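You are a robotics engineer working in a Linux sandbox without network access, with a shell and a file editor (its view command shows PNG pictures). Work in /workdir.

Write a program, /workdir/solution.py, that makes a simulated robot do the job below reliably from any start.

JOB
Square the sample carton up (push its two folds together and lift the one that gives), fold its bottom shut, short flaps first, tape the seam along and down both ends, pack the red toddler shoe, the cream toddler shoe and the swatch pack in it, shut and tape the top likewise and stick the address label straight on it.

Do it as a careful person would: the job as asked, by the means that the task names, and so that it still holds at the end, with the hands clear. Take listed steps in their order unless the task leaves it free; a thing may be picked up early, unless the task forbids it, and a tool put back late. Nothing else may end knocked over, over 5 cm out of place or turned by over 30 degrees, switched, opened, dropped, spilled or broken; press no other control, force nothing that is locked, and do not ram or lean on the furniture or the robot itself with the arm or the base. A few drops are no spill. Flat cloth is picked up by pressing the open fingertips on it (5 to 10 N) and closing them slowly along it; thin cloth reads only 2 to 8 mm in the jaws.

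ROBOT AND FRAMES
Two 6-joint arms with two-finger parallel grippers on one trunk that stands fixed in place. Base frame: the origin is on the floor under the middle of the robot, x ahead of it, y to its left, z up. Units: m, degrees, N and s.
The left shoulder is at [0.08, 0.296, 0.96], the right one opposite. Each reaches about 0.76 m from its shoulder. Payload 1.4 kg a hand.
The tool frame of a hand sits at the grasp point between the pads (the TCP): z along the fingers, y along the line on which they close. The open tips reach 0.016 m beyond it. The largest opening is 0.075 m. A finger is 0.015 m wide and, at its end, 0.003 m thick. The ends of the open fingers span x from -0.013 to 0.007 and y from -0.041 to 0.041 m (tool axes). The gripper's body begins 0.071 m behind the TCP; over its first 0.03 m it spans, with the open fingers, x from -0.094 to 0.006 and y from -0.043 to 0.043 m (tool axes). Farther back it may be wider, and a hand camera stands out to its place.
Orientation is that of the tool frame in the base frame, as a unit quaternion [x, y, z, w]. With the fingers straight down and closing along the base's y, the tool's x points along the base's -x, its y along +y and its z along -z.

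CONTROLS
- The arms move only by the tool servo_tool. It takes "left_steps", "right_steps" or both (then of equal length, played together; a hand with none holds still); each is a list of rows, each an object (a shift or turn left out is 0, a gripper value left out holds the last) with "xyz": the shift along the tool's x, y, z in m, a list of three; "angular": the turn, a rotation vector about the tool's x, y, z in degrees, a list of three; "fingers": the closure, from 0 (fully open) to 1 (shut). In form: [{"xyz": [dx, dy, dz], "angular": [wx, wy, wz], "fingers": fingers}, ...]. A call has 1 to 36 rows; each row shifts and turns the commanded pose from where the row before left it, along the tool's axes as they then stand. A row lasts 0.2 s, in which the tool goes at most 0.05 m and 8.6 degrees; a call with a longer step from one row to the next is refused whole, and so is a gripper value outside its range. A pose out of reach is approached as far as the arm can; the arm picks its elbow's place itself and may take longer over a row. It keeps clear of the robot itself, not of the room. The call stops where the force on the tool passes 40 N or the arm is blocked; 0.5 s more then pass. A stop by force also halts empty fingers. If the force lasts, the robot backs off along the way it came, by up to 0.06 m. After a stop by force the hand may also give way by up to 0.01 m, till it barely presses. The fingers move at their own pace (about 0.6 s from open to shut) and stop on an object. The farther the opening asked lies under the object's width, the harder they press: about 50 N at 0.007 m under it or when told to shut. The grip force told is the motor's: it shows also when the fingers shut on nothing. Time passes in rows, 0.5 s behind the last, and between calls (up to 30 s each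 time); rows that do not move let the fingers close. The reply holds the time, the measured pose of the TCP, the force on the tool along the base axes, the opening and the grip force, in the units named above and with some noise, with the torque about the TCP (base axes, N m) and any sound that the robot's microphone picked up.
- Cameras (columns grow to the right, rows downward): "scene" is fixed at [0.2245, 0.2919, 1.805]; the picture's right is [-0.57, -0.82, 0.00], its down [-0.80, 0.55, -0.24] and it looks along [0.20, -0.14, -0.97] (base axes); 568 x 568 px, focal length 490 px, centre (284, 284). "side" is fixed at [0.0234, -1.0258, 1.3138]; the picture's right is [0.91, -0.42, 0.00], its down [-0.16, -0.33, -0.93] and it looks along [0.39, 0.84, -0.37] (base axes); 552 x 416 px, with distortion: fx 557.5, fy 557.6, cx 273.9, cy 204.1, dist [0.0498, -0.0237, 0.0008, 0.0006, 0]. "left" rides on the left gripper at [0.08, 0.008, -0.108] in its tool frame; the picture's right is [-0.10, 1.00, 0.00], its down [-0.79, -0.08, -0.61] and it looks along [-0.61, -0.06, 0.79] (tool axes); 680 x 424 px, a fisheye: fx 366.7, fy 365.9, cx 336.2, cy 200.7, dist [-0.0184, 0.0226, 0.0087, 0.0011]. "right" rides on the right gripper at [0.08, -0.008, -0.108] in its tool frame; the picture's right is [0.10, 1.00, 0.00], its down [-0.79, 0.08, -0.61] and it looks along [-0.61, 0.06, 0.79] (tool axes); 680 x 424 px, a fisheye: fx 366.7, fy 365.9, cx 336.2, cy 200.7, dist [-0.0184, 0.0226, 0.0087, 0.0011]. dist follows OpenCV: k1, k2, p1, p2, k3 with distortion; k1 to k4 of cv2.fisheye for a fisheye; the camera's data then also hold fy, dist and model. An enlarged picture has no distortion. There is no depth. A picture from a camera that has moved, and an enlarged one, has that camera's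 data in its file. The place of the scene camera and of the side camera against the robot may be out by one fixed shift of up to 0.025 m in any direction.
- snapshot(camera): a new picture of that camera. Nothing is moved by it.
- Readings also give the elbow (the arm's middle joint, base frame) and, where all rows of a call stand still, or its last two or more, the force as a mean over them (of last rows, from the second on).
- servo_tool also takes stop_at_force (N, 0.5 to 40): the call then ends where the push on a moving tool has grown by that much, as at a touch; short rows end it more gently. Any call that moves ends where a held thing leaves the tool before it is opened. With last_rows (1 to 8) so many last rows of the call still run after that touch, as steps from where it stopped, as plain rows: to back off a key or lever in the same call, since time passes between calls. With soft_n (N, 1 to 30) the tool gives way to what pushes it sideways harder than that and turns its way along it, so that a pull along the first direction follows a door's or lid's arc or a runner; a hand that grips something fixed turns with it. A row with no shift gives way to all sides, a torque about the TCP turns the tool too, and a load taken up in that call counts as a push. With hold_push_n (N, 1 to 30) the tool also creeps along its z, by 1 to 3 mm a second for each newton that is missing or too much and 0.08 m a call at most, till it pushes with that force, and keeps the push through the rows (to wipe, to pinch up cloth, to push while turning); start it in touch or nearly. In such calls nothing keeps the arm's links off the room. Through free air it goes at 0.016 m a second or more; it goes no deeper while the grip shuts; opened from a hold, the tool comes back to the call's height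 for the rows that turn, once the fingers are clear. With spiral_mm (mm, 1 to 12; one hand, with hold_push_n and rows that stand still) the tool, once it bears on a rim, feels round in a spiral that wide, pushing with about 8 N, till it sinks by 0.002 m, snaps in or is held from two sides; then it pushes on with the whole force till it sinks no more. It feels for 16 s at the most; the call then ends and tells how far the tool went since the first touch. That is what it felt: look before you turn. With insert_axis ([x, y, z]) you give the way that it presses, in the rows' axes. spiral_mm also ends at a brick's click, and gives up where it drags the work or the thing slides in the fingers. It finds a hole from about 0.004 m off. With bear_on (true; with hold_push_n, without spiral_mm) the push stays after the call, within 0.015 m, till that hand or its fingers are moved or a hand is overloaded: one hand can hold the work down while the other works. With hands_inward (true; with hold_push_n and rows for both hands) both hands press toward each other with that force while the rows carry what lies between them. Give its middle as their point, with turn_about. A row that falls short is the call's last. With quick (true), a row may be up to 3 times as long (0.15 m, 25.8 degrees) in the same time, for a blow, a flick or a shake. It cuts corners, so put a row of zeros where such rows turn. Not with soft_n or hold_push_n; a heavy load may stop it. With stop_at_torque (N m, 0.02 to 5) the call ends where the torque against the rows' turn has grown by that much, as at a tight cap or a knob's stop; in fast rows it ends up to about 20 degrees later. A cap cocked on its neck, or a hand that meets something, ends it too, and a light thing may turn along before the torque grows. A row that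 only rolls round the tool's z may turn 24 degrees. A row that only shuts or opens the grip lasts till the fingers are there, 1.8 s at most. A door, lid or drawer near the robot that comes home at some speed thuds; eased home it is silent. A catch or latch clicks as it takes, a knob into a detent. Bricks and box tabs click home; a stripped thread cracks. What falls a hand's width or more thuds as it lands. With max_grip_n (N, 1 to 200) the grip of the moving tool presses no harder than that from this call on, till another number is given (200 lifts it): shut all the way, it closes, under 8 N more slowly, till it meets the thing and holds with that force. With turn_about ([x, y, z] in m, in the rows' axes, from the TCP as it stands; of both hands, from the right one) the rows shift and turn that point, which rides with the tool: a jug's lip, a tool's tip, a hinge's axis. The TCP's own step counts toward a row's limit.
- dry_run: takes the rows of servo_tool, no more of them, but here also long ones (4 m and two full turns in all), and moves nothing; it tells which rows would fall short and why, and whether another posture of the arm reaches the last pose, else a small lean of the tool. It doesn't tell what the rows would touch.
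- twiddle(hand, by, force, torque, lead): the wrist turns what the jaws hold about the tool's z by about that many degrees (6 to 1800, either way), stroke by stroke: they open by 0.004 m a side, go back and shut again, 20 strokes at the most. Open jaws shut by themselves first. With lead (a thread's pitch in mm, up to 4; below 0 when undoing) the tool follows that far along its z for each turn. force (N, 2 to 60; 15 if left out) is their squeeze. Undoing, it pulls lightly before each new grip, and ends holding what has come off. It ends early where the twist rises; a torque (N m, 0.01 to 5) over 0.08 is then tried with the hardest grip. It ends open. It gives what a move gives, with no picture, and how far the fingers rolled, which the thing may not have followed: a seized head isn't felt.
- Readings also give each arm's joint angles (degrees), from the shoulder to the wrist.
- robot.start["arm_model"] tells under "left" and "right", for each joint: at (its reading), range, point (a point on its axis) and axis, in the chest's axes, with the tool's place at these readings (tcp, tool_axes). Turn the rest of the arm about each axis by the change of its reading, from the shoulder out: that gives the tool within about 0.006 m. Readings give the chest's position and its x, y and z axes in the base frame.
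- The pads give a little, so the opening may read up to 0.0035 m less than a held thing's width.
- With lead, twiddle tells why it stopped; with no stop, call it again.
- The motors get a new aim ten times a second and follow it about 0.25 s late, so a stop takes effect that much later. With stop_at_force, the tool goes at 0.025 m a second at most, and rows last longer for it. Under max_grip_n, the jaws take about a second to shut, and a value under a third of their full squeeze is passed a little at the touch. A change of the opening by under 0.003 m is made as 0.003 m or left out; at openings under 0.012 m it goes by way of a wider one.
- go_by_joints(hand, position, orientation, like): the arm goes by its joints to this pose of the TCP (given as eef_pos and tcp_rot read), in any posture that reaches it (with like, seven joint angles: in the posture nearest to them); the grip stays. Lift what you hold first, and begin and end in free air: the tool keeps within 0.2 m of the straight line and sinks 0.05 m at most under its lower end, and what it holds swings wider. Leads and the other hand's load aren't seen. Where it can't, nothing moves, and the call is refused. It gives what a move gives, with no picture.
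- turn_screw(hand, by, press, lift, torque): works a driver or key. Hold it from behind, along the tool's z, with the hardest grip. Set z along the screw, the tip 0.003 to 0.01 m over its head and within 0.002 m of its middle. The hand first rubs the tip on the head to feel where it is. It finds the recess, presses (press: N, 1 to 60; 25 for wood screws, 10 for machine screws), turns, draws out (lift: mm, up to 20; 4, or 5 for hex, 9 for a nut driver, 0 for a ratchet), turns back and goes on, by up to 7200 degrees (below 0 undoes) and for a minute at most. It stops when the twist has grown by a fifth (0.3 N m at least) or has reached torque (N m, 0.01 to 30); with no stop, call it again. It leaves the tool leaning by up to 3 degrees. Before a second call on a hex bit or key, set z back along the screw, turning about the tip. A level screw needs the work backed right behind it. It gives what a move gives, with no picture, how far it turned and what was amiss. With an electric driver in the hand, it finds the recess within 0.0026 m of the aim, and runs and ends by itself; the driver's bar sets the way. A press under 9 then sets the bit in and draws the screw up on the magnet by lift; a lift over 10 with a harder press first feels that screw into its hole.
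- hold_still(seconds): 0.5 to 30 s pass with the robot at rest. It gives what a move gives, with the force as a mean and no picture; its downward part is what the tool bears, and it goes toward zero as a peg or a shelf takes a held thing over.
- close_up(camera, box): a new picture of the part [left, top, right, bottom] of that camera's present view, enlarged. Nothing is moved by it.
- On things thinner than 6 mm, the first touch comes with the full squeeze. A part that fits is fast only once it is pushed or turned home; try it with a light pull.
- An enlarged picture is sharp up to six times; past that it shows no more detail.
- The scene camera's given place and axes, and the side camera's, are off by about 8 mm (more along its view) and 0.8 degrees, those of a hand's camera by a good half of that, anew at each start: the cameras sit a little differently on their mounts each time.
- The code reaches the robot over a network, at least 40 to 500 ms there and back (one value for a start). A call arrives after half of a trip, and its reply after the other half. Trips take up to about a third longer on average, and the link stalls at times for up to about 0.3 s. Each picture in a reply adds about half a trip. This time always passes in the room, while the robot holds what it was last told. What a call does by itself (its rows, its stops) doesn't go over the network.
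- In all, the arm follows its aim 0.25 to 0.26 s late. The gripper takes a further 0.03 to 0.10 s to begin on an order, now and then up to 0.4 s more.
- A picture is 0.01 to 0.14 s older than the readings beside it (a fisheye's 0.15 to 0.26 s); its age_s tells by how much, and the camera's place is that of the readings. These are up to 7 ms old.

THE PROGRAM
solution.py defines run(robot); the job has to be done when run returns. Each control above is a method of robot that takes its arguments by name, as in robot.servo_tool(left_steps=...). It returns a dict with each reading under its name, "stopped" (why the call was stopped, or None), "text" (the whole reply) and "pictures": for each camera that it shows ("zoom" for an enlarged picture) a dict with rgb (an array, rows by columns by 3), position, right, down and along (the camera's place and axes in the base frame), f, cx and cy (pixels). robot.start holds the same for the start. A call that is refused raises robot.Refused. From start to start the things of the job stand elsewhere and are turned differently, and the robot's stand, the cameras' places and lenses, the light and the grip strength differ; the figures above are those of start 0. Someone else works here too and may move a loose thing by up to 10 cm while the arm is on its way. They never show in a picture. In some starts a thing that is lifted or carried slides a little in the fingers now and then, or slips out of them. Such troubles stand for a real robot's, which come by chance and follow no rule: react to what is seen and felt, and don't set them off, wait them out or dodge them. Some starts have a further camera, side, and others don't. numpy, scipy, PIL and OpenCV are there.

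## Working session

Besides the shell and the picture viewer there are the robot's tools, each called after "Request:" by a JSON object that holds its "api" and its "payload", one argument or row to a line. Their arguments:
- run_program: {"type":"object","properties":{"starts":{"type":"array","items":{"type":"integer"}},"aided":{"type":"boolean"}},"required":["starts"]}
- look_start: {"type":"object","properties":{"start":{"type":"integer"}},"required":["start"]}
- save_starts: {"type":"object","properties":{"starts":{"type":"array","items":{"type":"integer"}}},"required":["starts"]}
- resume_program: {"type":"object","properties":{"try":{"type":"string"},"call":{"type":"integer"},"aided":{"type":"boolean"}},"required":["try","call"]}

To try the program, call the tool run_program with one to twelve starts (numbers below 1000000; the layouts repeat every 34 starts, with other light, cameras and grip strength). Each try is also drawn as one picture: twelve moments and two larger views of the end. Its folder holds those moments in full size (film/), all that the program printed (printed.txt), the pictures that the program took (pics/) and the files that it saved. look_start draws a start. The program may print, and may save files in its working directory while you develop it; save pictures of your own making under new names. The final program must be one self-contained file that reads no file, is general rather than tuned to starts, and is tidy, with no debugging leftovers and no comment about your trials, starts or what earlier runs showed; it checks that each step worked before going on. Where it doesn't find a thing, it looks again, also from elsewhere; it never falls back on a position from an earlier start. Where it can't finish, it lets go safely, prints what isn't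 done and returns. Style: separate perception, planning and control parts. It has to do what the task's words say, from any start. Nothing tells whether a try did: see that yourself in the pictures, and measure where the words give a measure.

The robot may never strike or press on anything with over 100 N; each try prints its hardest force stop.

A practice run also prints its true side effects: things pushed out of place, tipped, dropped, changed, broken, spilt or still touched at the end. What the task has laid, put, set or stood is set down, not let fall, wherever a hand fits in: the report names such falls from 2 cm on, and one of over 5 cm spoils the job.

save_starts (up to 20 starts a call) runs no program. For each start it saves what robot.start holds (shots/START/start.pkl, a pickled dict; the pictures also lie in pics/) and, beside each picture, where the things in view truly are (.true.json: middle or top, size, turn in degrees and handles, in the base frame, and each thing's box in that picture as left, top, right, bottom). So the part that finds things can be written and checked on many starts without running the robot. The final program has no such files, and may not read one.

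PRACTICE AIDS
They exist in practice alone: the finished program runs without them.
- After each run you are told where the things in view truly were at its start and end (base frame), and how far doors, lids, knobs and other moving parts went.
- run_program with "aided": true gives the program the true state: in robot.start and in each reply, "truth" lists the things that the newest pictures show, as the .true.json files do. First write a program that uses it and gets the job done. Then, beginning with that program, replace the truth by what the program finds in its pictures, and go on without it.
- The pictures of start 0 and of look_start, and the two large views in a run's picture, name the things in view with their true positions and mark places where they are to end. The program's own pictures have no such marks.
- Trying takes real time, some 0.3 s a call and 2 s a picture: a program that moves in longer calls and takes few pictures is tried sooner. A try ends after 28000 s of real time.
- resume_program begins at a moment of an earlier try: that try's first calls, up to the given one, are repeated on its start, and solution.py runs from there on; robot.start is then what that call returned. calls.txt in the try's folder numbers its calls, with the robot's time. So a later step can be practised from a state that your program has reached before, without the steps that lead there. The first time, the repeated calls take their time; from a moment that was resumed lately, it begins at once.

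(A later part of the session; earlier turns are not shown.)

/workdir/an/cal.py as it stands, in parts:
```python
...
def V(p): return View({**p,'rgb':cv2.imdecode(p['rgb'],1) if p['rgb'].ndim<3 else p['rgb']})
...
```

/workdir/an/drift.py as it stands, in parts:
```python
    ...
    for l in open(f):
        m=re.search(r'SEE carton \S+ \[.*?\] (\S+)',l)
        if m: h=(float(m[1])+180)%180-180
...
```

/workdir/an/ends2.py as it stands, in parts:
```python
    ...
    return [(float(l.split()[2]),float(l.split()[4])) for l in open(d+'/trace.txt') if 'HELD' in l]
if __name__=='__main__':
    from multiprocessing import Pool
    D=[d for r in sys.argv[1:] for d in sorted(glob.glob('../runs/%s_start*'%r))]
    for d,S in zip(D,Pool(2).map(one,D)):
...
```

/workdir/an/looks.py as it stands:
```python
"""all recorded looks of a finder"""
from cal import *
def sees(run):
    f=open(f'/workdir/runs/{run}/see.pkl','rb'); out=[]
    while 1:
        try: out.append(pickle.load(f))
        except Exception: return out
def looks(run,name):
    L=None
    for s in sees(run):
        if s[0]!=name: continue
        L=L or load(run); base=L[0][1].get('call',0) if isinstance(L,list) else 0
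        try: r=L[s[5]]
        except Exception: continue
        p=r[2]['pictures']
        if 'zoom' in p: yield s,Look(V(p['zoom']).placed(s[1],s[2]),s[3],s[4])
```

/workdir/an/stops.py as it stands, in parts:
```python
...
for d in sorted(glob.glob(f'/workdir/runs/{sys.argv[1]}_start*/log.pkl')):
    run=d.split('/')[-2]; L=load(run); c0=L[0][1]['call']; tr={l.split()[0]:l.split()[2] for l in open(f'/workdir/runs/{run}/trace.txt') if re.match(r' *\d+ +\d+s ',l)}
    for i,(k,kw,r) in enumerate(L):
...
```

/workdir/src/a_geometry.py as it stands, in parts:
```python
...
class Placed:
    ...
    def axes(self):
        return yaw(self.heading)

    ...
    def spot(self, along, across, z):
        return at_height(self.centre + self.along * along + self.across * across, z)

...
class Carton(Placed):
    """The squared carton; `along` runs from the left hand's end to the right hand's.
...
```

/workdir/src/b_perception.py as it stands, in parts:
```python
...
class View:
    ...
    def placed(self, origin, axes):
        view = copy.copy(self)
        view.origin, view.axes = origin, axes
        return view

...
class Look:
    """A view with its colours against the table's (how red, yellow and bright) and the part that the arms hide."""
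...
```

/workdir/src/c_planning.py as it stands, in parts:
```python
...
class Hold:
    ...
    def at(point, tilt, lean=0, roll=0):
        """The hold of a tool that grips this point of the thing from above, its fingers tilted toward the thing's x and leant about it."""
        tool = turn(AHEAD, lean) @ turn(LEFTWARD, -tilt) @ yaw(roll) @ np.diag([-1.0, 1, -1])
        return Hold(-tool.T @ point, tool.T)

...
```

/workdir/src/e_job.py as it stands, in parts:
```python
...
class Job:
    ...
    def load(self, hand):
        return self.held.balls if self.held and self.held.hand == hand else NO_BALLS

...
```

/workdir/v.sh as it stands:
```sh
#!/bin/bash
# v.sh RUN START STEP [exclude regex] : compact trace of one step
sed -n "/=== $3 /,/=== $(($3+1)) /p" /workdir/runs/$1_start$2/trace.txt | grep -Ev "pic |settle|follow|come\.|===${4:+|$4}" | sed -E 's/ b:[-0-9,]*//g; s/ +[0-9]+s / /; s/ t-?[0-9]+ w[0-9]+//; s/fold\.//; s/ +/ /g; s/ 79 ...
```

```bash
cd /workdir; cat > an/tp.py <<'E'
from looks import *
import re,glob
def tapes(run):
    tr=open(f'/workdir/runs/{run}/trace.txt').read().split('\n'); want=[]
    for i,l in enumerate(tr):
        if 'RELEASE' in l:
            ps=[]
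            for m in tr[i+1:i+14]:
                if m.strip().startswith('pic'): ps.append([int(m.split()[1]),False])
                elif 'SEE carton' in m and ps: ps[-1][1]=True
            for a,b in zip(ps,ps[1:]):
                if a[1] and not b[1] and b[0]==a[0]+1: want.append(a[0]); break
    if not want: return
    L=load(run); base=L[0][1].get('call',0)
    for s in sees(run):
        if s[0]=='carton' and s[5] in want and s[7]:
            c=M.Carton(**s[7][1]); p=L[s[5]+1-base][2]['pictures']['zoom']; p0=L[s[5]-base][2]['pictures']['zoom']
            v0=V(p0); v=V(p)
            R=s[2]@v0.axes.T
            yield s[5]+1,c,Look(v.placed(s[1],R@v.axes),s[3],s[4])
def one(run):
    out=[]
    try:
        for n,c,look in tapes(run):
            def colour(along, offsets):
                points = [c.spot(along + step, offset, c.top) for step in (-0.003, 0, 0.003) for offset in offsets]
                return np.median([look.at(look.red, points), look.at(look.yellow, points), np.log(look.at(look.bright,points))], axis=1)
            D=np.array([colour(a,(-0.014,-0.008,0.008,0.014))-colour(a,(-0.04,-0.034,0.034,0.04)) for a in (np.arange(12)-5.5)*M.LENGTH/12])
            out.append((run,n,D))
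    except Exception as e: print(run,repr(e))
    return out
if __name__=='__main__':
    from multiprocessing import Pool
    R=[d.split('/')[-1] for r in sys.argv[1:] for d in sorted(glob.glob('../runs/%s_start*'%r))]
    O=sum(Pool(2).map(one,R),[]); pickle.dump(O,open('tp.pkl','wb'))
    seen=set()
    for run,n,D in O:
        d=np.linalg.norm(D[:,:2],axis=1)
        if run in seen and d[:6].min()>.06: continue
        seen.add(run)
        print(run[1:3],run[9:],n,' '.join('%2d'%(x*100) for x in d[:10]),'| cell0',(D[0]*100).round().astype(int),'cell3',(D[3]*100).round().astype(int))
E
cd an; python3 tp.py 072 075
```

```text
72 124 149 23 23 24 25 27 29 32 37  0  0 | cell0 [16 18 -1] cell3 [16 19 -5]
72 124 213  0  0  0  0 27 30 33 39 44 56 | cell0 [1 0 0] cell3 [ 0 -1 -1]
72 125 152 11 14 17 21 25 29 33 39  0  0 | cell0 [10  6  9] cell3 [15 15 -2]
72 126 156 22 22 24 24 26 29 30 36  1  1 | cell0 [15 16  1] cell3 [16 19 -2]
72 126 213 23 25  1  2 27 28 31 34 37 34 | cell0 [15 18  0] cell3 [-1 -2  4]
72 127 192 22 15 11  8  8  9 11 14  1  1 | cell0 [16 16 -2] cell3 [ 8  0 12]
72 128 157 21 23 23 23 22 20 19  0  0  0 | cell0 [ -6 -20  47] cell3 [ -6 -23  47]
72 129 175 10  8  8  8 13 18 23 30  0  0 | cell0 [  2 -10  28] cell3 [ 9  1 12]
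72 130 137 39 38 36 36 37 38 39 40  1  0 | cell0 [20 34 -9] cell3 [19 32 -9]
72 132 129 22 23 22 21 20 18 15  0  1  0 | cell0 [ -6 -22  48] cell3 [ -5 -21  44]
72 132 188 21 21  0  1  0 18 15  9 27 86 | cell0 [ -6 -21  46] cell3 [-1 -1  0]
72 133 168 33 34 34 36 37 41 46 47  1  0 | cell0 [18 28 -7] cell3 [20 31 -9]
72 134 147 28 28 32 35 38 44 47 41  0  0 | cell0 [17 23 -4] cell3 [ 19  30 -10]
72 134 508  0  1  0  0  0  2  1 33  1  1 | cell0 [ 0  0 -1] cell3 [0 0 2]
75 135 151  7  7  7  6  6  7  7  7  0  0 | cell0 [ 7 -3 16] cell3 [ 5 -4 18]
75 136 136  4  4  4  5  5  7 11 15  1  1 | cell0 [ 4 -2 15] cell3 [ 5 -1 13]
75 136 178  4  4  5  5  6  9 12 15  1  1 | cell0 [ 5  0 13] cell3 [ 6  0 11]
75 136 240  5  5  5  6  7 10 13 16  0  1 | cell0 [ 6  0 12] cell3 [ 6  1 11]
75 136 612  0  0  0  0  5  6  6  0  0  2 | cell0 [ 0  1 -1] cell3 [ 0 -1  0]
75 136 707  7  5  5  5  6  6  6  7  0  1 | cell0 [7 2 8] cell3 [ 5 -3 10]
75 136 778  6  5  5  5  6  6  6  6 21 77 | cell0 [ 7  1 10] cell3 [ 5 -2 10]
75 137 145 19 21 23 23 24 23 23 17  0  0 | cell0 [ -5 -19  40] cell3 [ -9 -22  45]
75 138 170 11 12 12  9  7  8 11 23  1  0 | cell0 [  0 -12  33] cell3 [ 4 -9 22]
75 139 149 40 39 40 42 45 47 47 49  1  1 | cell0 [ 21  34 -11] cell3 [ 21  37 -12]
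75 140 157 22 22 22 22 20 18 15  1  0  2 | cell0 [ -6 -21  46] cell3 [ -5 -21  43]
75 141 140 37 32 30 29 29 30 30  0  0  1 | cell0 [20 32 -7] cell3 [18 24 -6]
75 142 169  6  7 11 15 20 26 32 36  0  0 | cell0 [ 6 -3 16] cell3 [13  9  3]
75 143 149 20 20 20 18 16 14 12  0  1  0 | cell0 [ -5 -20  46] cell3 [ -4 -19  41]
75 144 125 46 45 45 45 45 43 43 42  1  0 | cell0 [ 22  41 -12] cell3 [ 22  40 -11]
75 145 148 15 17 21 24 27 31 36 38  0  0 | cell0 [13  9  4] cell3 [16 18 -3]
75 146 173 18 16 14 15 15 17 18  1  0  0 | cell0 [14 12  5] cell3 [13  9  5]
```

```bash
cd /workdir/an; ls ../runs | cut -c1-3 | uniq -c | tail -18 | tr '\n' ' '; python3 tp.py 061 062 063 064 065 066 072 075 > /dev/null; python3 - <<'E'
import pickle,numpy as np
O=pickle.load(open('tp.pkl','rb'))
for w in (0,0.3,0.4,0.5):
    d=np.array([np.linalg.norm(D[:6]*(1,1,w),axis=1) for _,_,D in O]).ravel()
    s=np.sort(d); print(w,len(d),(s[(s>0.015)&(s<0.075)]*100).round(1))
E
```

```text
      4 057       1 058       8 059      10 060       1 061      11 062      12 064       8 065       5 066      10 067       6 068       1 069       1 070       1 071      12 072       6 073       1 074      12 075 0 1074 [2.1 2.5 4.4 4.4 4.8 5.  5.  5.  5.3 5.4 5.5 5.6 5.7 5.7 5.7 5.7 5.7 5.8
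 5.8 5.9 5.9 6.1 6.1 6.3 6.3 6.3 6.4 6.4 6.5 6.5 6.5 6.6 6.6 6.6 6.7 6.7
 6.7 6.7 6.7 6.7 6.8 6.8 6.8 6.8 6.8 6.8 6.9 6.9 6.9 7.  7.  7.1 7.1 7.1
 7.2 7.2 7.2 7.2 7.2 7.3 7.3 7.3 7.3 7.3 7.3 7.3 7.3 7.3 7.4 7.4 7.4 7.4
 7.4 7.4 7.4 7.5 7.5 7.5 7.5]
0.3 1074 [2.4 2.7 6.1 6.3 6.3 6.3 6.3 6.4 6.4 6.4 6.5 6.5 6.5 6.6 6.6 6.6 6.6 6.7
 6.7 6.7 6.8 6.8 6.9 7.  7.1 7.3 7.3 7.4 7.4 7.5 7.5]
0.4 1074 [1.7 2.6 2.8 6.9 7.  7.  7.  7.1 7.1 7.1 7.1 7.2 7.2 7.2 7.2 7.2 7.3 7.4
 7.4 7.4 7.4 7.5]
0.5 1074 [1.5 1.5 1.6 2.  2.8 3. ]
```

```bash
cd /workdir; W=150 ./v.sh 075 141 14 "xxx" | head -64
```

```text
 SEE gun [511 137] 7.8 err [13 -5] -1.2 BAD
404 handle.SQUEEZE l[-2 1 -3]f7 r[4 -1 3]f7 c[400 -49] h-78 t:88,88,52,52 
405 handle.WORK l[-3 5 -5]f7 r[6 -7 3]f7 c[451 -107] h-112 
406 handle.EASE l[-3 -2 -6] r[4 0 4] c[449 -108] h-110 
407 handle.GO l[-1 -1 1] r[0 1 2] c[449 -107] h-110 
 SEE carton 0.2s [458 -111] -112.0 err [9 -4] -1.0 
 PLAN strain 0.03
411 use_gun.HOLD r[-1 -1 0]f15 c[449 -108] h-110 t:90,90,89,90 
416 grasp.GRASP l[2 -1 1] t:-,90,89,90 
418 grip left 0.000 -> 0.0220 ('red tape gun', True, 'in tool', '[-42 19 14]', 'at', '[499 139 769]', 9.0, 0)
420 lift.use_gun.LIFT l[-3 -1 4] c[449 -107] h-110 t:90,90,89,90 H[-41 19 16] 
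 HELD droop -3.0 slide -11.0
424 L l[-2 -2 7] H[-51 13 14] 
425 L l[2 -3 5]f10 t:90,90,90,90 H[-48 18 14] rip
426 L l[9 3 5]f10 H[-52 19 14] rip rip
427 L l[12 -18 54]f10 H[-47 16 13] rip rip
!! Trying again: the roller has left the carton.
428 draw_back.let_go.tape l[-5 -6 6] r[0 0 -1] c[447 -107] h-111 H[-51 15 14] 
431 put_back l[-4 4 -5] H[-43 21 16] 
432 grip left 0.055 -> 0.0547 ('red tape gun', True, 'in tool', '[-53 18 11]', 'at', '[506 140 769]', 9.0, 0)
433 release l[4 -2 10] 
 SEE carton 0.2s [456 -111] -112.5 
 SEE carton 0.8s NONE 
 SEE carton 0.4s [454 -111] -112.4 
 PLAN strain 0.05
442 push_flaps.WORK l[-3 -1 0]f7 r[28 9 2]f7 
!! Trying again: a flap does not go down.
443 draw_back.let_go.T l[-1 1 5] r[-1 1 1] c[450 -106] h-110 
 SEE carton 0.4s [459 -110] -111.9 
 SEE carton 0.9s NONE 
 SEE carton 0.4s [456 -110] -111.9 
 PLAN strain 0.75
454 push_flaps.straddle l[-5 -4 -6] r[-1 3 -5] c[450 -107] h-111 
455 push_flaps.straddle l[-6 -3 -2]f4 r[-2 5 -1]f4 
456 push_flaps.straddle l[-5 -3 1]f8 r[0 1 -4] 
 SEE carton 0.2s [459 -110] -111.9 err [9 -3] -0.7 
462 push_flaps.TAKE OVER r[26 6 30]f8 
!! Trying again: a flap does not go down.
463 draw_back.let_go.T l[0 1 5] r[0 0 1] c[448 -105] h-109 
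 SEE carton 0.4s [457 -108] -110.6 
 SEE carton 0.8s NONE 
 SEE carton 0.5s [455 -108] -110.7 
 PLAN strain 0.75
474 push_flaps.straddle l[-4 -5 -7] r[-3 2 -6] 
475 push_flaps.straddle l[-5 -3 -2]f4 r[-2 3 -1]f4 
476 push_flaps.straddle l[-4 -4 1]f8 r[1 0 -3] 
 SEE carton 0.2s [457 -108] -110.4 err [9 -3] -0.6 
481 push_flaps.TAKE OVER r[24 7 30]f8 
!! Trying again: a flap does not go down.
482 draw_back.let_go.T l[0 0 3] r[1 0 0] c[446 -103] h-108 
 SEE carton 0.4s [455 -107] -109.6 
 SEE carton 0.8s NONE 
 SEE carton 0.3s [453 -106] -109.7 
 PLAN strain 0.74
493 push_flaps.straddle l[-5 -6 -6] r[-1 3 -5] c[447 -104] h-108 
494 push_flaps.straddle l[-6 -4 -2]f4 r[-2 3 -1]f4 
495 push_flaps.straddle l[-5 -5 1]f8 r[0 1 -5] c[447 -103] h-108 
 SEE carton 0.2s [456 -107] -109.4 err [9 -3] -0.5 
500 push_flaps.TAKE OVER r[23 8 29]f8 c[447 -104] h-108 
!! Trying again: a flap does not go down.
501 draw_back.let_go.T l[-1 0 5] r[0 1 2] c[443 -101] h-106 
 SEE carton 0.4s [452 -104] -107.3 
 SEE carton 0.8s NONE 
 SEE carton 0.3s [451 -104] -107.1 
```

```bash
cd /workdir; sed -n 135,420p src/b_perception.py
```

```text
            cv2.circle(hidden, tuple(centre.tolist()), int((ball[3] + 0.012) / view.pixel_size(ball[:3])), 1, -1)
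        self.hidden = hidden > 0

    def patches(self, mask, z, least=0.0):
        """Each connected part of a mask, with the rectangle that it covers on the level z: (part, place, length, width)."""
        for part in blobs(mask):
            contour = max(cv2.findContours(part.astype(np.uint8), cv2.RETR_EXTERNAL, cv2.CHAIN_APPROX_NONE)[0], key=len)
            points = self.view.on_level(contour[:, 0], z)[:, :2].astype(np.float32)
            if cv2.contourArea(points) < least:
                return
            centre, size, angle = cv2.minAreaRect(points * 1000)
            place = Placed(np.array([centre[0] / 1000, centre[1] / 1000, z]), angle + 90 * (size[1] > size[0]))
            yield part, place, max(size) / 1000, min(size) / 1000

    def clean(self, mask, specks=0.0, gaps=0.0):
        """A mask without specks and gaps up to these radii."""
        if specks:
            mask = morph(mask, cv2.MORPH_OPEN, specks / self.pixel)
        return morph(mask, cv2.MORPH_CLOSE, gaps / self.pixel) if gaps else mask

    def at(self, image, points):
        return sample(image.astype(float), self.view.project(np.array(points)))

    def fit(self, mask, model, count, reach=0.012):
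        """Fits the outline of model(x), a list of boxes, to a mask; gives x and the share of the outline that agrees."""
        distance, x = signed_distance(mask), np.zeros(count + 1)
        size = self.view.pixel_size(model(x)[0].centre)
        for scale in (reach, reach / 3, 0.0015):
            outline = outline_of(self.view, model(x))
            seen = outline & (self.at(self.hidden, edge_points(model(x))) < 0.5)
            if seen.sum() <= 0.45 * outline.sum():
                return x, 0.0

            def misfit(x):
                """The last of x is how many mm the mask spills over the outline."""
                return (self.at(distance, edge_points(model(x))[seen]) * size + x[-1] / 1000) / scale

            x = least_squares(lambda x: np.r_[misfit(x), 0.02 * x, x[-1] * 0.001 / scale], x, loss='cauchy', max_nfev=15, ftol=1e-3).x
        agrees = np.abs(misfit(x)) < 2.2
        slopes = np.array([misfit(x + step) - misfit(x - step) for step in np.eye(count + 1)[:2] * 2])[:, agrees] * 1.5 / 4
        return x, float(agrees.mean()) * (np.linalg.eigvalsh(slopes @ slopes.T)[0] > 3 and abs(x[-1]) < 7)


def nudged(thing, x):
    """A thing shifted by x[0] and x[1] mm and turned by x[2] degrees."""
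    return thing.moved(x[0] / 1000, x[1] / 1000, x[2])


def in_reach(place, farthest=0.78):
    return 0.15 < place.centre[0] < farthest and abs(place.centre[1]) < 0.68


def find_flat_carton(look):
    mask = look.clean(look.card, 0.002, 0.005)
    for _, place, length, width in look.patches(look.clean(mask, 0.02), TABLE + 0.01, 0.05):
        if abs(length - 2 * FlatCarton.HALF) < 0.04 and abs(width - HEIGHT - 2 * FLAP) < 0.04:
            def slot_brightness(flat):
                return min(look.at(look.bright, [flat.spot(along, across, TABLE + 0.012) for across in (-0.11, -0.08, 0.08, 0.11)]).mean()
                           for along in WIDTH - flat.HALF + np.arange(-0.02, 0.02, 0.001))

            flat = min((FlatCarton(place.centre, wrap(place.heading + half) - 90) for half in (90, 270)), key=slot_brightness)
            x, agreement = look.fit(mask, lambda x: nudged(flat, x).boxes(), 3)
            if agreement > 0.6:
                return nudged(flat, x)
    return None


def find_carton(look, *states, least=0.62, most_hidden=0.25):
    """The flat or squared carton, in that one of the states which fits best; their places need only be rough."""
    colour = look.card if isinstance(states[0], FlatCarton) else look.brown
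    walled_in = look.clean(filled(look.clean(colour, gaps=0.005)), 0.02)
    mask = look.clean(look.clean(colour | walled_in, gaps=0.001), 0.002, 0.005)
    mask = np.any([part for part, *_ in look.patches(mask, TABLE, 0.003)] or [mask], axis=0)
    bulk = next(blobs(look.clean(next(blobs(mask), mask), 0.03)), None)
    if bulk is None:
        return None

    def middle(image):
        return look.view.on_level(np.argwhere(image).mean(0)[::-1], TABLE + 0.1) if image.any() else ZERO

    def limp(state):
        return isinstance(state, Carton) and state.lower == OPEN and state.upper != SHUT

    def least_card(state):
        """A label may cover a part of the finished carton."""
        return 0.7 if isinstance(state, Carton) and state.lower == state.upper == SHUT else 0.88

    def fit(start):
        def varied(x):
            return replace(nudged(start, x), shear=start.shear + x[3]) if limp(start) else nudged(start, x)

        x, agreement = look.fit(mask, lambda x: varied(x).boxes(), 3 + limp(start))
        covered = look.view.silhouette(varied(x).boxes())
        likely = (agreement > least and look.hidden[filled(covered)].mean() < most_hidden
                  and (mask | look.dark | look.reddish)[covered & ~look.hidden].mean() > least_card(start) and top_agrees(look, varied(x)))
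        return agreement * likely, varied(x)

    def centred(state):
        return state.moved(*(middle(bulk) - middle(filled(look.view.silhouette(state.boxes()))))[:2])

    fits = [fit(state) for state in states]
    starts = [centred(state) for state in states]
    starts += [centred(replace(state, shear=shear)) for state in states if limp(state) for shear in (0, -25) if abs(shear - state.shear) > 12]
    for turned in (0, 15, -15, 35, -35, 60, -60, 90):
        if max(agreement for agreement, _ in fits) > (0.85 if abs(turned) < 30 else 0):
            break
        fits += [fit(start.moved(0, 0, turned)) for start in starts if abs(turned) < 40 or not (limp(start) and start.lying)]
    agreement, carton = max(fits, key=lambda found: found[0])
    return carton if agreement else None


def top_agrees(look, carton):
    """With one end shut, a lying carton has nearly the outline of a standing one; its top is plain, theirs taped or hollow."""
    if isinstance(carton, FlatCarton) or {carton.upper, carton.lower} != {OPEN, SHUT}:
        return True
    z = TABLE + (WIDTH + 2 * BOARD if carton.lying else HEIGHT + FLAP)
    spots = [carton.spot(along, across, z) for along in np.linspace(-0.11, 0.11, 23) for across in np.linspace(-0.075, 0.04, 6)]
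    darker, brighter = np.percentile(look.at(look.bright, spots)[look.at(look.hidden, spots) < 0.5], (15, 85))
    shaded, has_tape = darker < 0.45 * brighter, np.mean(taped(look, carton, z)) > 0.4
    if carton.lying:
        return not shaded and not has_tape
    return has_tape or carton.upper == OPEN


def taped(look, carton, z):
    """For each twelfth of the carton's middle line, from left to right: whether its colour differs from the card's beside it."""
    def colour(along, offsets):
        points = [carton.spot(along + step, offset, z) for step in (-0.003, 0, 0.003) for offset in offsets]
        return np.median([look.at(look.red, points), look.at(look.yellow, points)], axis=1)

    return [np.linalg.norm(colour(along, (-0.014, -0.008, 0.008, 0.014)) - colour(along, (-0.04, -0.034, 0.034, 0.04))) > 0.05
            for along in (np.arange(12) - 5.5) * LENGTH / 12]


def flap_angle(look, carton, outward):
    """How far the upper long flap on the side `outward` is folded, by where its free edge shows: 0 if none does, None if it is hidden."""
    spread = np.linspace(-0.46, 0.46, 23)[:, None] * carton.along * LENGTH
    contrasts = {}
    for angle in range(14, 66):
        edge = carton.on_flap(outward, angle, FLAP)[0] + spread
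        edge = edge[look.at(look.hidden, edge) < 0.5]
        if len(edge) < 12:
            return None
        sides = [look.at(look.bright, edge + outward * step) for step in (-0.002, 0.002)]
        contrasts[angle] = np.median(np.abs(np.log(sides[0] / sides[1])))
    return max(contrasts, key=contrasts.get) if max(contrasts.values()) > 0.15 else 0


def find_gun(look):
    """The handle is a bar of a brighter red than the shoe's; the head beside it tells which way round and which way up the gun lies."""
    scarlet = look.clean(look.reddish & (look.bright * np.exp(look.red) > 0.52), 0.002)
    red = look.clean(look.reddish & morph(scarlet, cv2.MORPH_DILATE, 0.003 / look.pixel), 0.002)
    for part, place, length, width in look.patches(red, TABLE + 0.035, 0.001):
        if 0.075 < length < 0.155 and width < 0.055 and in_reach(place, 0.9):
            gun = max(guns_with_handle(place, length), key=partial(head_likeness, look))
            x, agreement = look.fit(part, lambda x: nudged(gun, x).handle(), 3, reach=0.006)
            covered = gun.cant == 180
            gun = gun if covered else nudged(gun, x)
            if head_likeness(look, gun) > 0.6 and (covered or agreement > 0.6):
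                return gun
    return None


def guns_with_handle(place, length):
    """Guns in all their rests, whose handles have one end in common with this bar."""
    for way, skew, end, rest in itertools.product((0, 180), (0, -8, 8), (1, -1), Gun.RESTS):
        bar = place.moved(0, 0, way + skew)
        gun = Gun(bar.spot(end * length / 2, 0, TABLE), wrap(bar.heading), *rest)
        yield gun.moved(*(gun.centre - gun.point(Gun.HANDLE + AHEAD * end * 0.063))[:2])


def head_likeness(look, gun):
    """How well the picture agrees with the gun's head: a grey plate, a brown roll with a red hub, a roller, and nothing brown round it."""
    plain, facing = ~look.brown & ~look.reddish, np.sign(gun.frame[:, 2] @ (look.view.origin - gun.point(gun.ROLL)))
    parts = [(gun.wheel(gun.ROLL, 0.07, 0.042), plain), (gun.wheel(gun.ROLL, 0.05, 0.024), look.brown),
             (gun.wheel(gun.ROLL + UP * 0.025 * facing, 0.035, 0.001), look.reddish),
             (gun.wheel(gun.ROLLER, Gun.ROLLER_RADIUS, 0.025), look.brown | look.dark)]
    parts.insert(1 if facing > 0 else 4, (gun.plate(), plain))
    free, shares, weights = ~look.hidden, [0], [1]
    for boxes, colour in parts[::-1]:
        shown = look.view.silhouette(boxes) & free
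        free = free & ~shown
        if shown.any():
            shares.append(colour[shown].mean())
            weights.append(min(math.sqrt(shown.sum()) * look.pixel * 1000, 40) * (0.5 if colour is plain else 1))
    return np.average(shares, weights=weights) * (sum(weights) > 75)


def find_held_gun(look, middle, axes):
    """By the two rims of its roll: how far the gun has drooped in the fingers from this pose, and how far it lies to the side."""
    spokes = turn(UP, np.arange(0, 360, 5)) @ AHEAD
    spokes = spokes[spokes @ axes.T @ unit(look.view.origin - middle) > 0.3]
    rims = Gun.ROLL + np.vstack([spokes * Gun.ROLL_RADIUS + UP * side for side in (-0.024, 0.024)])
    droops, slides = np.array(list(itertools.product(np.arange(-8, 16, 0.5), np.arange(-0.016, 0.016, 0.0005)))).T
    offsets = slides[:, None] - np.sin(np.radians(droops))[:, None] * (rims - Gun.GRIP)[:, 0]
    points, step = middle + rims @ axes.T + offsets[..., None] * axes[:, 2], 0.0012 * axes[:, 2]
    contrasts = [look.at(image, points + step) - look.at(image, points - step) for image in (np.log(look.bright) / 2, look.red, look.yellow)]
    sharpness = np.tanh(np.linalg.norm(contrasts, axis=0) / 0.2).mean(1) - (droops / 60) ** 2 - (slides / 0.06) ** 2
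    best = sharpness.argmax()
    return (droops[best], slides[best] * axes[:, 2]) if sharpness[best] > 0.45 else (0.0, ZERO)


def heel_share(look, shoe, mask):
    return look.at(mask, [shoe.spot(-back, aside, TABLE + 0.03) for back in np.linspace(0.01, 0.055, 10) for aside in (-0.008, 0, 0.008)]).mean()


def as_shoe(look, mask, insole=None):
    """The part of a mask that has the size of a shoe and covers the insole, which shows at the heel's end.

    The heel stands higher than the toe, so in a slanting view the shoe seems longer and turned.
    """
    for part, place, length, width in look.patches(mask, TABLE + 0.02, 0.0035):
        slant = (place.centre - look.view.origin) / (look.view.origin[2] - TABLE)
        along, across, _ = np.abs(slant @ place.axes)
        if (0.125 - 0.015 * along < length < 0.157 + 0.045 * along and 0.041 < width < 0.062 + 0.015 * across and in_reach(place)
                and (insole is None or part[insole].mean() > 0.8)):
            points = look.view.on_level(np.argwhere(part)[:, ::-1], TABLE + 0.02)[:, :2]
            shoe = Shoe(place.centre, heading_of(np.linalg.eigh(np.cov(points.T))[1][:, 1]))
            shoe = replace(shoe, centre=shoe.centre + shoe.across * ((points.mean(0) - shoe.centre[:2]) @ shoe.across[:2]))
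            shoe = max((shoe, shoe.moved(0, 0, 180)), key=lambda shoe: heel_share(look, shoe, ~look.reddish if insole is None else insole))
            return shoe.moved(0, 0, 15 * slant @ shoe.across - 2)
    return None


def find_red_shoe(look):
    """Its brown insole tells it from the gun's handle."""
    uppers = [hull(part) for part, *_ in look.patches(look.clean(look.reddish, gaps=0.004), TABLE + 0.02, 0.0015)]
    for mask in [look.reddish | look.brown, look.reddish | look.brown & look.clean(look.reddish, gaps=0.025), *uppers]:
        shoe = as_shoe(look, look.clean(look.clean(mask, gaps=0.004), 0.004))
        if shoe and heel_share(look, shoe, ~look.reddish) > 0.3:
            return shoe
    return find_overturned_shoe(look)


def find_cream_shoe(look):
    """Its brown insole tells where it is; a little more yellow than the table, or a sharp edge, tells its outline."""
    yellow = cv2.GaussianBlur(look.yellow, (0, 0), 1.5)
    edge = np.abs(cv2.GaussianBlur(look.bright, (0, 0), 3) - look.bright)
    for insole, place, length, width in look.patches(look.clean(look.brown, 0.002, 0.002), TABLE + 0.025, 0.0005):
        rim = morph(insole, cv2.MORPH_DILATE, 0.008 / look.view.pixel_size(place.centre)) & ~insole
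        if length < 0.095 and width < 0.045 and length > 1.6 * width and in_reach(place) and look.reddish[rim].mean() < 0.1:
            table = np.median(look.at(yellow, place.centre + turn(UP, np.arange(0, 360, 10)) @ (0.07, 0, 0)))
            for step, sharp in itertools.product((0.04, 0.03, 0.055, 0.022), (0.06, 0.035)):
                shoe = as_shoe(look, look.clean(np.any(list(itertools.islice(blobs(look.clean(
                    (yellow > table + step) | (edge > sharp) | insole, gaps=0.002)), 12)), axis=0), 0.007), insole)
                if shoe:
                    return shoe
    return find_overturned_shoe(look)


def find_overturned_shoe(look):
    """A shoe that has fallen over shows its dark sole, which is broader toward the toe."""
    sole = (look.bright < 0.25) & ~look.reddish
    for part, place, length, width in look.patches(look.clean((look.bright < 0.35) | look.reddish, 0.003), TABLE + 0.03, 0.003):
        rim = morph(part, cv2.MORPH_DILATE, 0.015 / look.pixel) & ~part
        alone = look.view.shows(np.argwhere(part)[:, ::-1]).all() and not look.hidden[part].any() and (look.bright[rim] > 0.45).mean() > 0.77
        if alone and 0.128 < length < 0.162 and 0.036 < width < 0.06 and in_reach(place) and sole[part].mean() > 0.3:
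            middle = look.view.on_level(np.argwhere(part).mean(0)[::-1], place.centre[2])
            return Shoe(place.centre, place.heading + 180 * ((middle - place.centre) @ place.along < 0))
    return None


def find_swatch(look):
    """The pack is blue at both ends of its white band."""
    mask = look.clean(look.blue, 0.002)
    ends = [patch for patch in look.patches(mask, TABLE + Swatch.SIZE[2], 0.0003) if in_reach(patch[1]) and patch[2] < 0.09]
    for first, second in itertools.combinations_with_replacement(ends, 2):
        _, place, length, width = next(look.patches(hull(first[0] | second[0]), TABLE + Swatch.SIZE[2]))
        if abs(length - Swatch.SIZE[0]) < 0.012 and abs(width - Swatch.SIZE[1]) < 0.012:
            return Swatch(place.centre, place.heading)
    return None


def find_label_on_feeder(look):
    """The label is the bright tongue that reaches into the dark top of the feeder."""
    top = TABLE + Label.FEEDER_HEIGHT
    dark = look.clean(look.dark, 0.004)
    for part, place, length, width in look.patches(dark, top, 0.004):
        if not (length < 0.19 and width > 0.1 and in_reach(place)):
            continue
        for _, tongue, *size in look.patches(look.clean(hull(part) & ~part, 0.01), top, 0.004):
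            ways = [(Label(tongue.centre, wrap(tongue.heading + 90 * quarter)), size[quarter % 2] / 2) for quarter in range(4)]
            label, half = min(ways, key=lambda way: look.at(part, [way[0].spot(way[1] + out, aside, top) for out in (0.003, 0.007, 0.011)
                                                                  for aside in (-0.02, 0, 0.02)]).mean())
            label = replace(label, centre=label.spot(Label.HALF[0] - half, 0, top))
            free_end = look.view.silhouette([label.block((0.025, 0.1), (-0.07, 0.07), 0.074, 0.076)])
```

```bash
cd /workdir; grep -n "^def \|^class " src/c_planning.py; sed -n '/^def gun_phases/,/^def plan_pack/p' src/c_planning.py | head -190
```

```text
24:def arm_balls(hand, joints, opening, load=NO_BALLS):
39:def balls_at(hand, aims):
44:def gap_to_boxes(balls, boxes):
48:def gap_between(first, second):
53:def gap_to_robot_and_table(balls):
60:class Bench:
85:class Stroke:
134:def tune(build, place, bench, movable=False, but=(), **ranges):
157:def cheapest(strokes):
161:def best_place(plan, carton, bench):
177:def find_route(hand, start, goal, opening, load, boxes, other):
213:def aim_of(hand, joints, like):
218:def aside(hand, swing):
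223:def hand_axes(place, hand, pitch=0.0, lean=0.0, roll=0.0):
229:def both(aim, *keys, hands=tuple(SIDE)):
233:def of_hand(hand, left, right):
239:def line_of_sight(distance):
243:def plan_peek(spot, bench, work):
254:def plan_sight(flat, bench, pitch, lean, roll):
271:def plan_drag(carton, bench, goal):
294:def plan_square(carton, bench, movable=False):
360:def plan_stand(carton, bench, goal):
395:def plan_tip(carton, bench, goal, movable=False):
424:def plan_shift(carton, bench, goal):
461:def turning_spot(liked, bench):
479:def plan_bend(carton, bench):
497:def plan_short_flaps(carton, bench, bend, backing=None, movable=False):
520:def long_flap_aim(carton, hand, pitch, lean, along, angle, force, gap=0.006, radius=0.065):
529:def plan_long_flaps(carton, bench, movable=False):
545:def second_flap_stroke(carton, left_pitch, right_pitch, left_lean, right_lean):
569:def plan_second_flap(carton, bench, movable=False):
573:def astride_aim(carton, hand, lean, along, angle, press=0.0, hold=0.0, gap=0.0, back=0.0):
588:def plan_straddle(carton, bench, movable=False):
619:class Hold:
655:def gun_aim(tilt, point, axes, of=ZERO, borne=1.0, **more):
660:def gun_phases(gun, tilt):
667:def plan_carry_gun(carton, bench, home, rolled, movable):
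698:def plan_fetch_gun(carton, bench, home, movable=False):
708:def tape_phases(carton, tilt, top_angle, leg_angle, lean, along):
741:def plan_tape(carton, bench, movable=False):
755:def plan_draw_near(carton, bench, name):
774:def plan_pack(carton, bench, name, spot, heelward, sway, movable=False):
814:def label_on(carton, along, across=-0.039, turned=0.0):
818:def press_aim(label, hand, pitch, lean, opening, along, up, force=0):
822:def plan_label(carton, bench, bite, movable=False):
856:def plan_press_label(carton, bench, spot, movable=False):
def gun_phases(gun, tilt):
    def aim(up, borne=0.0, opening=0.055):
        return gun_aim(tilt, gun.point(ZERO) + UP * up, gun.axes, borne=borne, opening=opening)

    return {'reach': {'left': [aim(0.1), aim(0.05)]}, 'grasp': {'left': [aim(0)]}, 'lift': {'left': [aim(0.014, 1, 0), aim(0.07, 1, 0)]}}


def plan_carry_gun(carton, bench, home, rolled, movable):
    """The gun is taken by its handle, rolled by so much and set down as near to its home as the arm allows."""
    gun = bench.things['gun']
    deeper = replace(bench, depth=max(bench.depth, bench.beyond_edge(edge_points(gun.handle())).max() + 0.03))

    def build(carton, flip, grip, short, tilt, lean, goal_x, goal_y, goal_turn):
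        after = replace(home.moved(goal_x, goal_y, goal_turn), cant=gun.cant + rolled, pitch=0 if rolled else gun.pitch)
        hold = Hold.at((grip, Gun.HANDLE[1], 0) + turn(AHEAD, lean - gun.cant) @ UP * short, tilt, lean - gun.cant, flip)

        def aim(gun, up, borne=0.0, opening=0.0, back=0.0):
            held = hold.aim(gun.point(hold.grip) + UP * up, gun.frame, hold.grip, opening=opening, **hold.bearing(Gun, borne))
            return held.shifted(-held.axes[:, 2] * back)

        phases = {'reach': [aim(gun, 0.03, 0, 0.06, 0.09), aim(gun, 0.006, 0, 0.06, 0.05)],
                  'grasp': [aim(gun, 0, 0, 0.06)],
                  'lift': [aim(gun, 0.016, 1, back=3 * short), aim(gun, 0.07, 1, back=3 * short)],
                  'over': [aim(after, 0.07, 1)],
                  'lay': [aim(after, 0.01, 1), aim(after, 0)],
                  'go': [aim(after, 0, 0, 0.06), aim(after, 0.004, 0, 0.06, 0.05), aim(after, 0.03, 0, 0.06, 0.09)]}
        lowest, outline = balls_at('left', phases['grasp'] + phases['go'][:1]), edge_points(after.boxes(), 2)
        closing = balls_at('left', [aim(gun, 0, 0, opening) for opening in (0.06, 0.04, 0.025)])
        gaps = [*(lowest[..., 2].min(-1) - TABLE + 0.012), *(gap_to_boxes(closing, gun.boxes()[1:] + gun.plate()) + 0.006 * (not gun.cant)),
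                min(box.distance(outline).min() for box in bench.boxes('gun') + carton.boxes()), bench.beyond_edge(after.centre) - 0.08]
        return Stroke({name: {'left': path} for name, path in phases.items()}, carton.boxes(), 0, load=hold.balls(GUN_BALLS),
                      gaps=gaps, result=after)

    return cheapest(tune(partial(build, flip=flip), carton, deeper, movable, ['gun'], grip=(-0.105, -0.08 if gun.cant else -0.066, -0.056),
                         short=(0, 0, 0.022 if gun.pitch else 0.01), tilt=(-50, 20, 60), lean=(-70, 0, 70, 3),
                         goal_x=(-0.15, 0, 0.1), goal_y=(-0.1, 0, 0.15), goal_turn=(-150, 0, 150, 2)) for flip in (0, 180))


def plan_fetch_gun(carton, bench, home, movable=False):
    """A fallen gun is brought home. If the arm has room, it is rolled so far that it topples onto the next rest toward its proper side."""
    gun = bench.things['gun']
    plain = plan_carry_gun(carton, bench, home, 0, movable)
    if not gun.cant:
        return plain
    rolling = plan_carry_gun(carton, bench, home, {90: -62, 180: 86, 270: 62}[gun.cant], movable)
    return rolling if rolling.sound or plain.result.is_like(gun) else plain


def tape_phases(carton, tilt, top_angle, leg_angle, lean, along):
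    """The right hand holds the flaps down; the roller runs from past the seam's middle to the left end and down the wall."""
    out = -carton.along

    def holder(up, opening, force, against=0):
        return Aim(carton.spot(along, 0, carton.top + up), hand_axes(carton, 'right', 0, lean, 90), opening, out * against - UP * force)

    def roller(run, up, angle, push=ZERO):
        c, s = cos_sin(angle)
        head, side = -UP * c - out * s, UP * s - out * c
        against_drift = np.interp(run, (-0.02, 0.045, 0.117, 0.12), (0.004, 0.007, 0.003, -0.005))
        point = carton.spot(-run, against_drift, carton.top + up)
        return gun_aim(tilt, point, np.column_stack([head, side, np.cross(head, side)]), Gun.ROLLER, push=push)

    radius = Gun.ROLLER_RADIUS
    wall = LENGTH / 2 + BOARD + radius
    return {'come': {'right': [holder(0.09, FULL_OPENING, 0), holder(0.055, FULL_OPENING, 0)]},
            'hold': {'right': [holder(0.03, FULL_OPENING, 0), holder(0.015, 0.064, 7), holder(0.002, 0.056, 15)]},
            'over': {'left': [roller(0.03, 0.07, top_angle + 4), roller(-0.02, 0.035, top_angle)]},
            'press': {'left': [roller(-0.02, radius, top_angle), roller(-0.02, radius, top_angle, -UP * 10)]},
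            'seam': {'left': [roller(0.045, radius, top_angle, -UP * 10)]},
            'end': {'left': [roller(0.117, radius, top_angle, -UP * 10)]},
            'round': {'left': [roller(0.117, radius + 0.002, top_angle), roller(wall + 0.024, radius + 0.002, leg_angle),
                               roller(wall + 0.024, -0.003, leg_angle)]},
            'lean': {'left': [roller(wall, -0.003, leg_angle, -out * force) for force in (0, 8)],
                     'right': [holder(0.002, 0.056, 15), holder(0.002, 0.056, 17, 5)]},
            'leg': {'left': [roller(wall, -depth, leg_angle, -out * 8) for depth in (0.016, 0.03, 0.044, 0.057)]},
            'ease': {'left': [roller(wall, -0.057, leg_angle)], 'right': [holder(0.002, 0.056, 15)]},
            'cut': {'left': [roller(wall + 0.02, -0.057, leg_angle), roller(0.26, -0.04, leg_angle + 6)]},
            'go': {'left': [roller(0.25, 0.03, leg_angle + 8)]},
            'release': {'right': [holder(0.002, 0.056, 0), holder(0.05, 0.056, 0)]}}


def plan_tape(carton, bench, movable=False):
    """Its result is the fingers' tilt on the gun, and the maker of the taping phases for any tilt."""
    def build(carton, tilt, **values):
        maker = partial(tape_phases, carton, **values)
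        *taping, release = maker(tilt).items()
        phases = dict([*taping, *gun_phases(bench.things['gun'], tilt).items(), release])
        return Stroke(phases, replace(carton, upper=SHUT).boxes(), load=Hold.at(Gun.GRIP, tilt).balls(GUN_BALLS), result=(tilt, maker))

    return tune(build, carton, bench, movable, ['gun'], tilt=(18, 21, 38, 2), top_angle=(42, 62, 76), leg_angle=(45, 62, 76),
                lean=(20, 38, 48), along=(0.07, 0.085, 0.1))


# --- Packing ---

def plan_draw_near(carton, bench, name):
    """The left fingertips press on a thing that lies too far off to be gripped, and slide it toward the shoulder."""
    outward = heading_of(bench.things[name].centre - arm_base('left'))

    def build(thing, pitch, way, heading):
        pull = -yaw(outward + heading) @ AHEAD
        after, (along, height) = thing.moved(*pull[:2] * way), thing.DRAWN_AT

        def aim(place, up, push=ZERO):
            return Aim(place.spot(along, 0, TABLE + height + up), hand_axes(Placed(ZERO, outward - 90), 'left', pitch, 0, 90), push=push)

        phases = {'come': [aim(thing, 0.09), aim(thing, 0.045)],
                  'work': [aim(thing, 0), aim(thing, 0, -UP * 4), aim(after, 0, pull * 2.5 - UP * 4), aim(after, 0), aim(after, 0.09)]}
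        room = min(box.distance(edge_points(after.boxes())).min() for box in bench.boxes(name) + carton.boxes())
        return Stroke({phase: {'left': path} for phase, path in phases.items()}, carton.boxes(), 0, gaps=[room - 0.01])

    return tune(build, bench.things[name], replace(bench, depth=1), but=[name], pitch=(10, 35, 65), way=(0.03, 0.07, 0.09), heading=(-50, 0, 50))


def plan_pack(carton, bench, name, spot, heelward, sway, movable=False):
```

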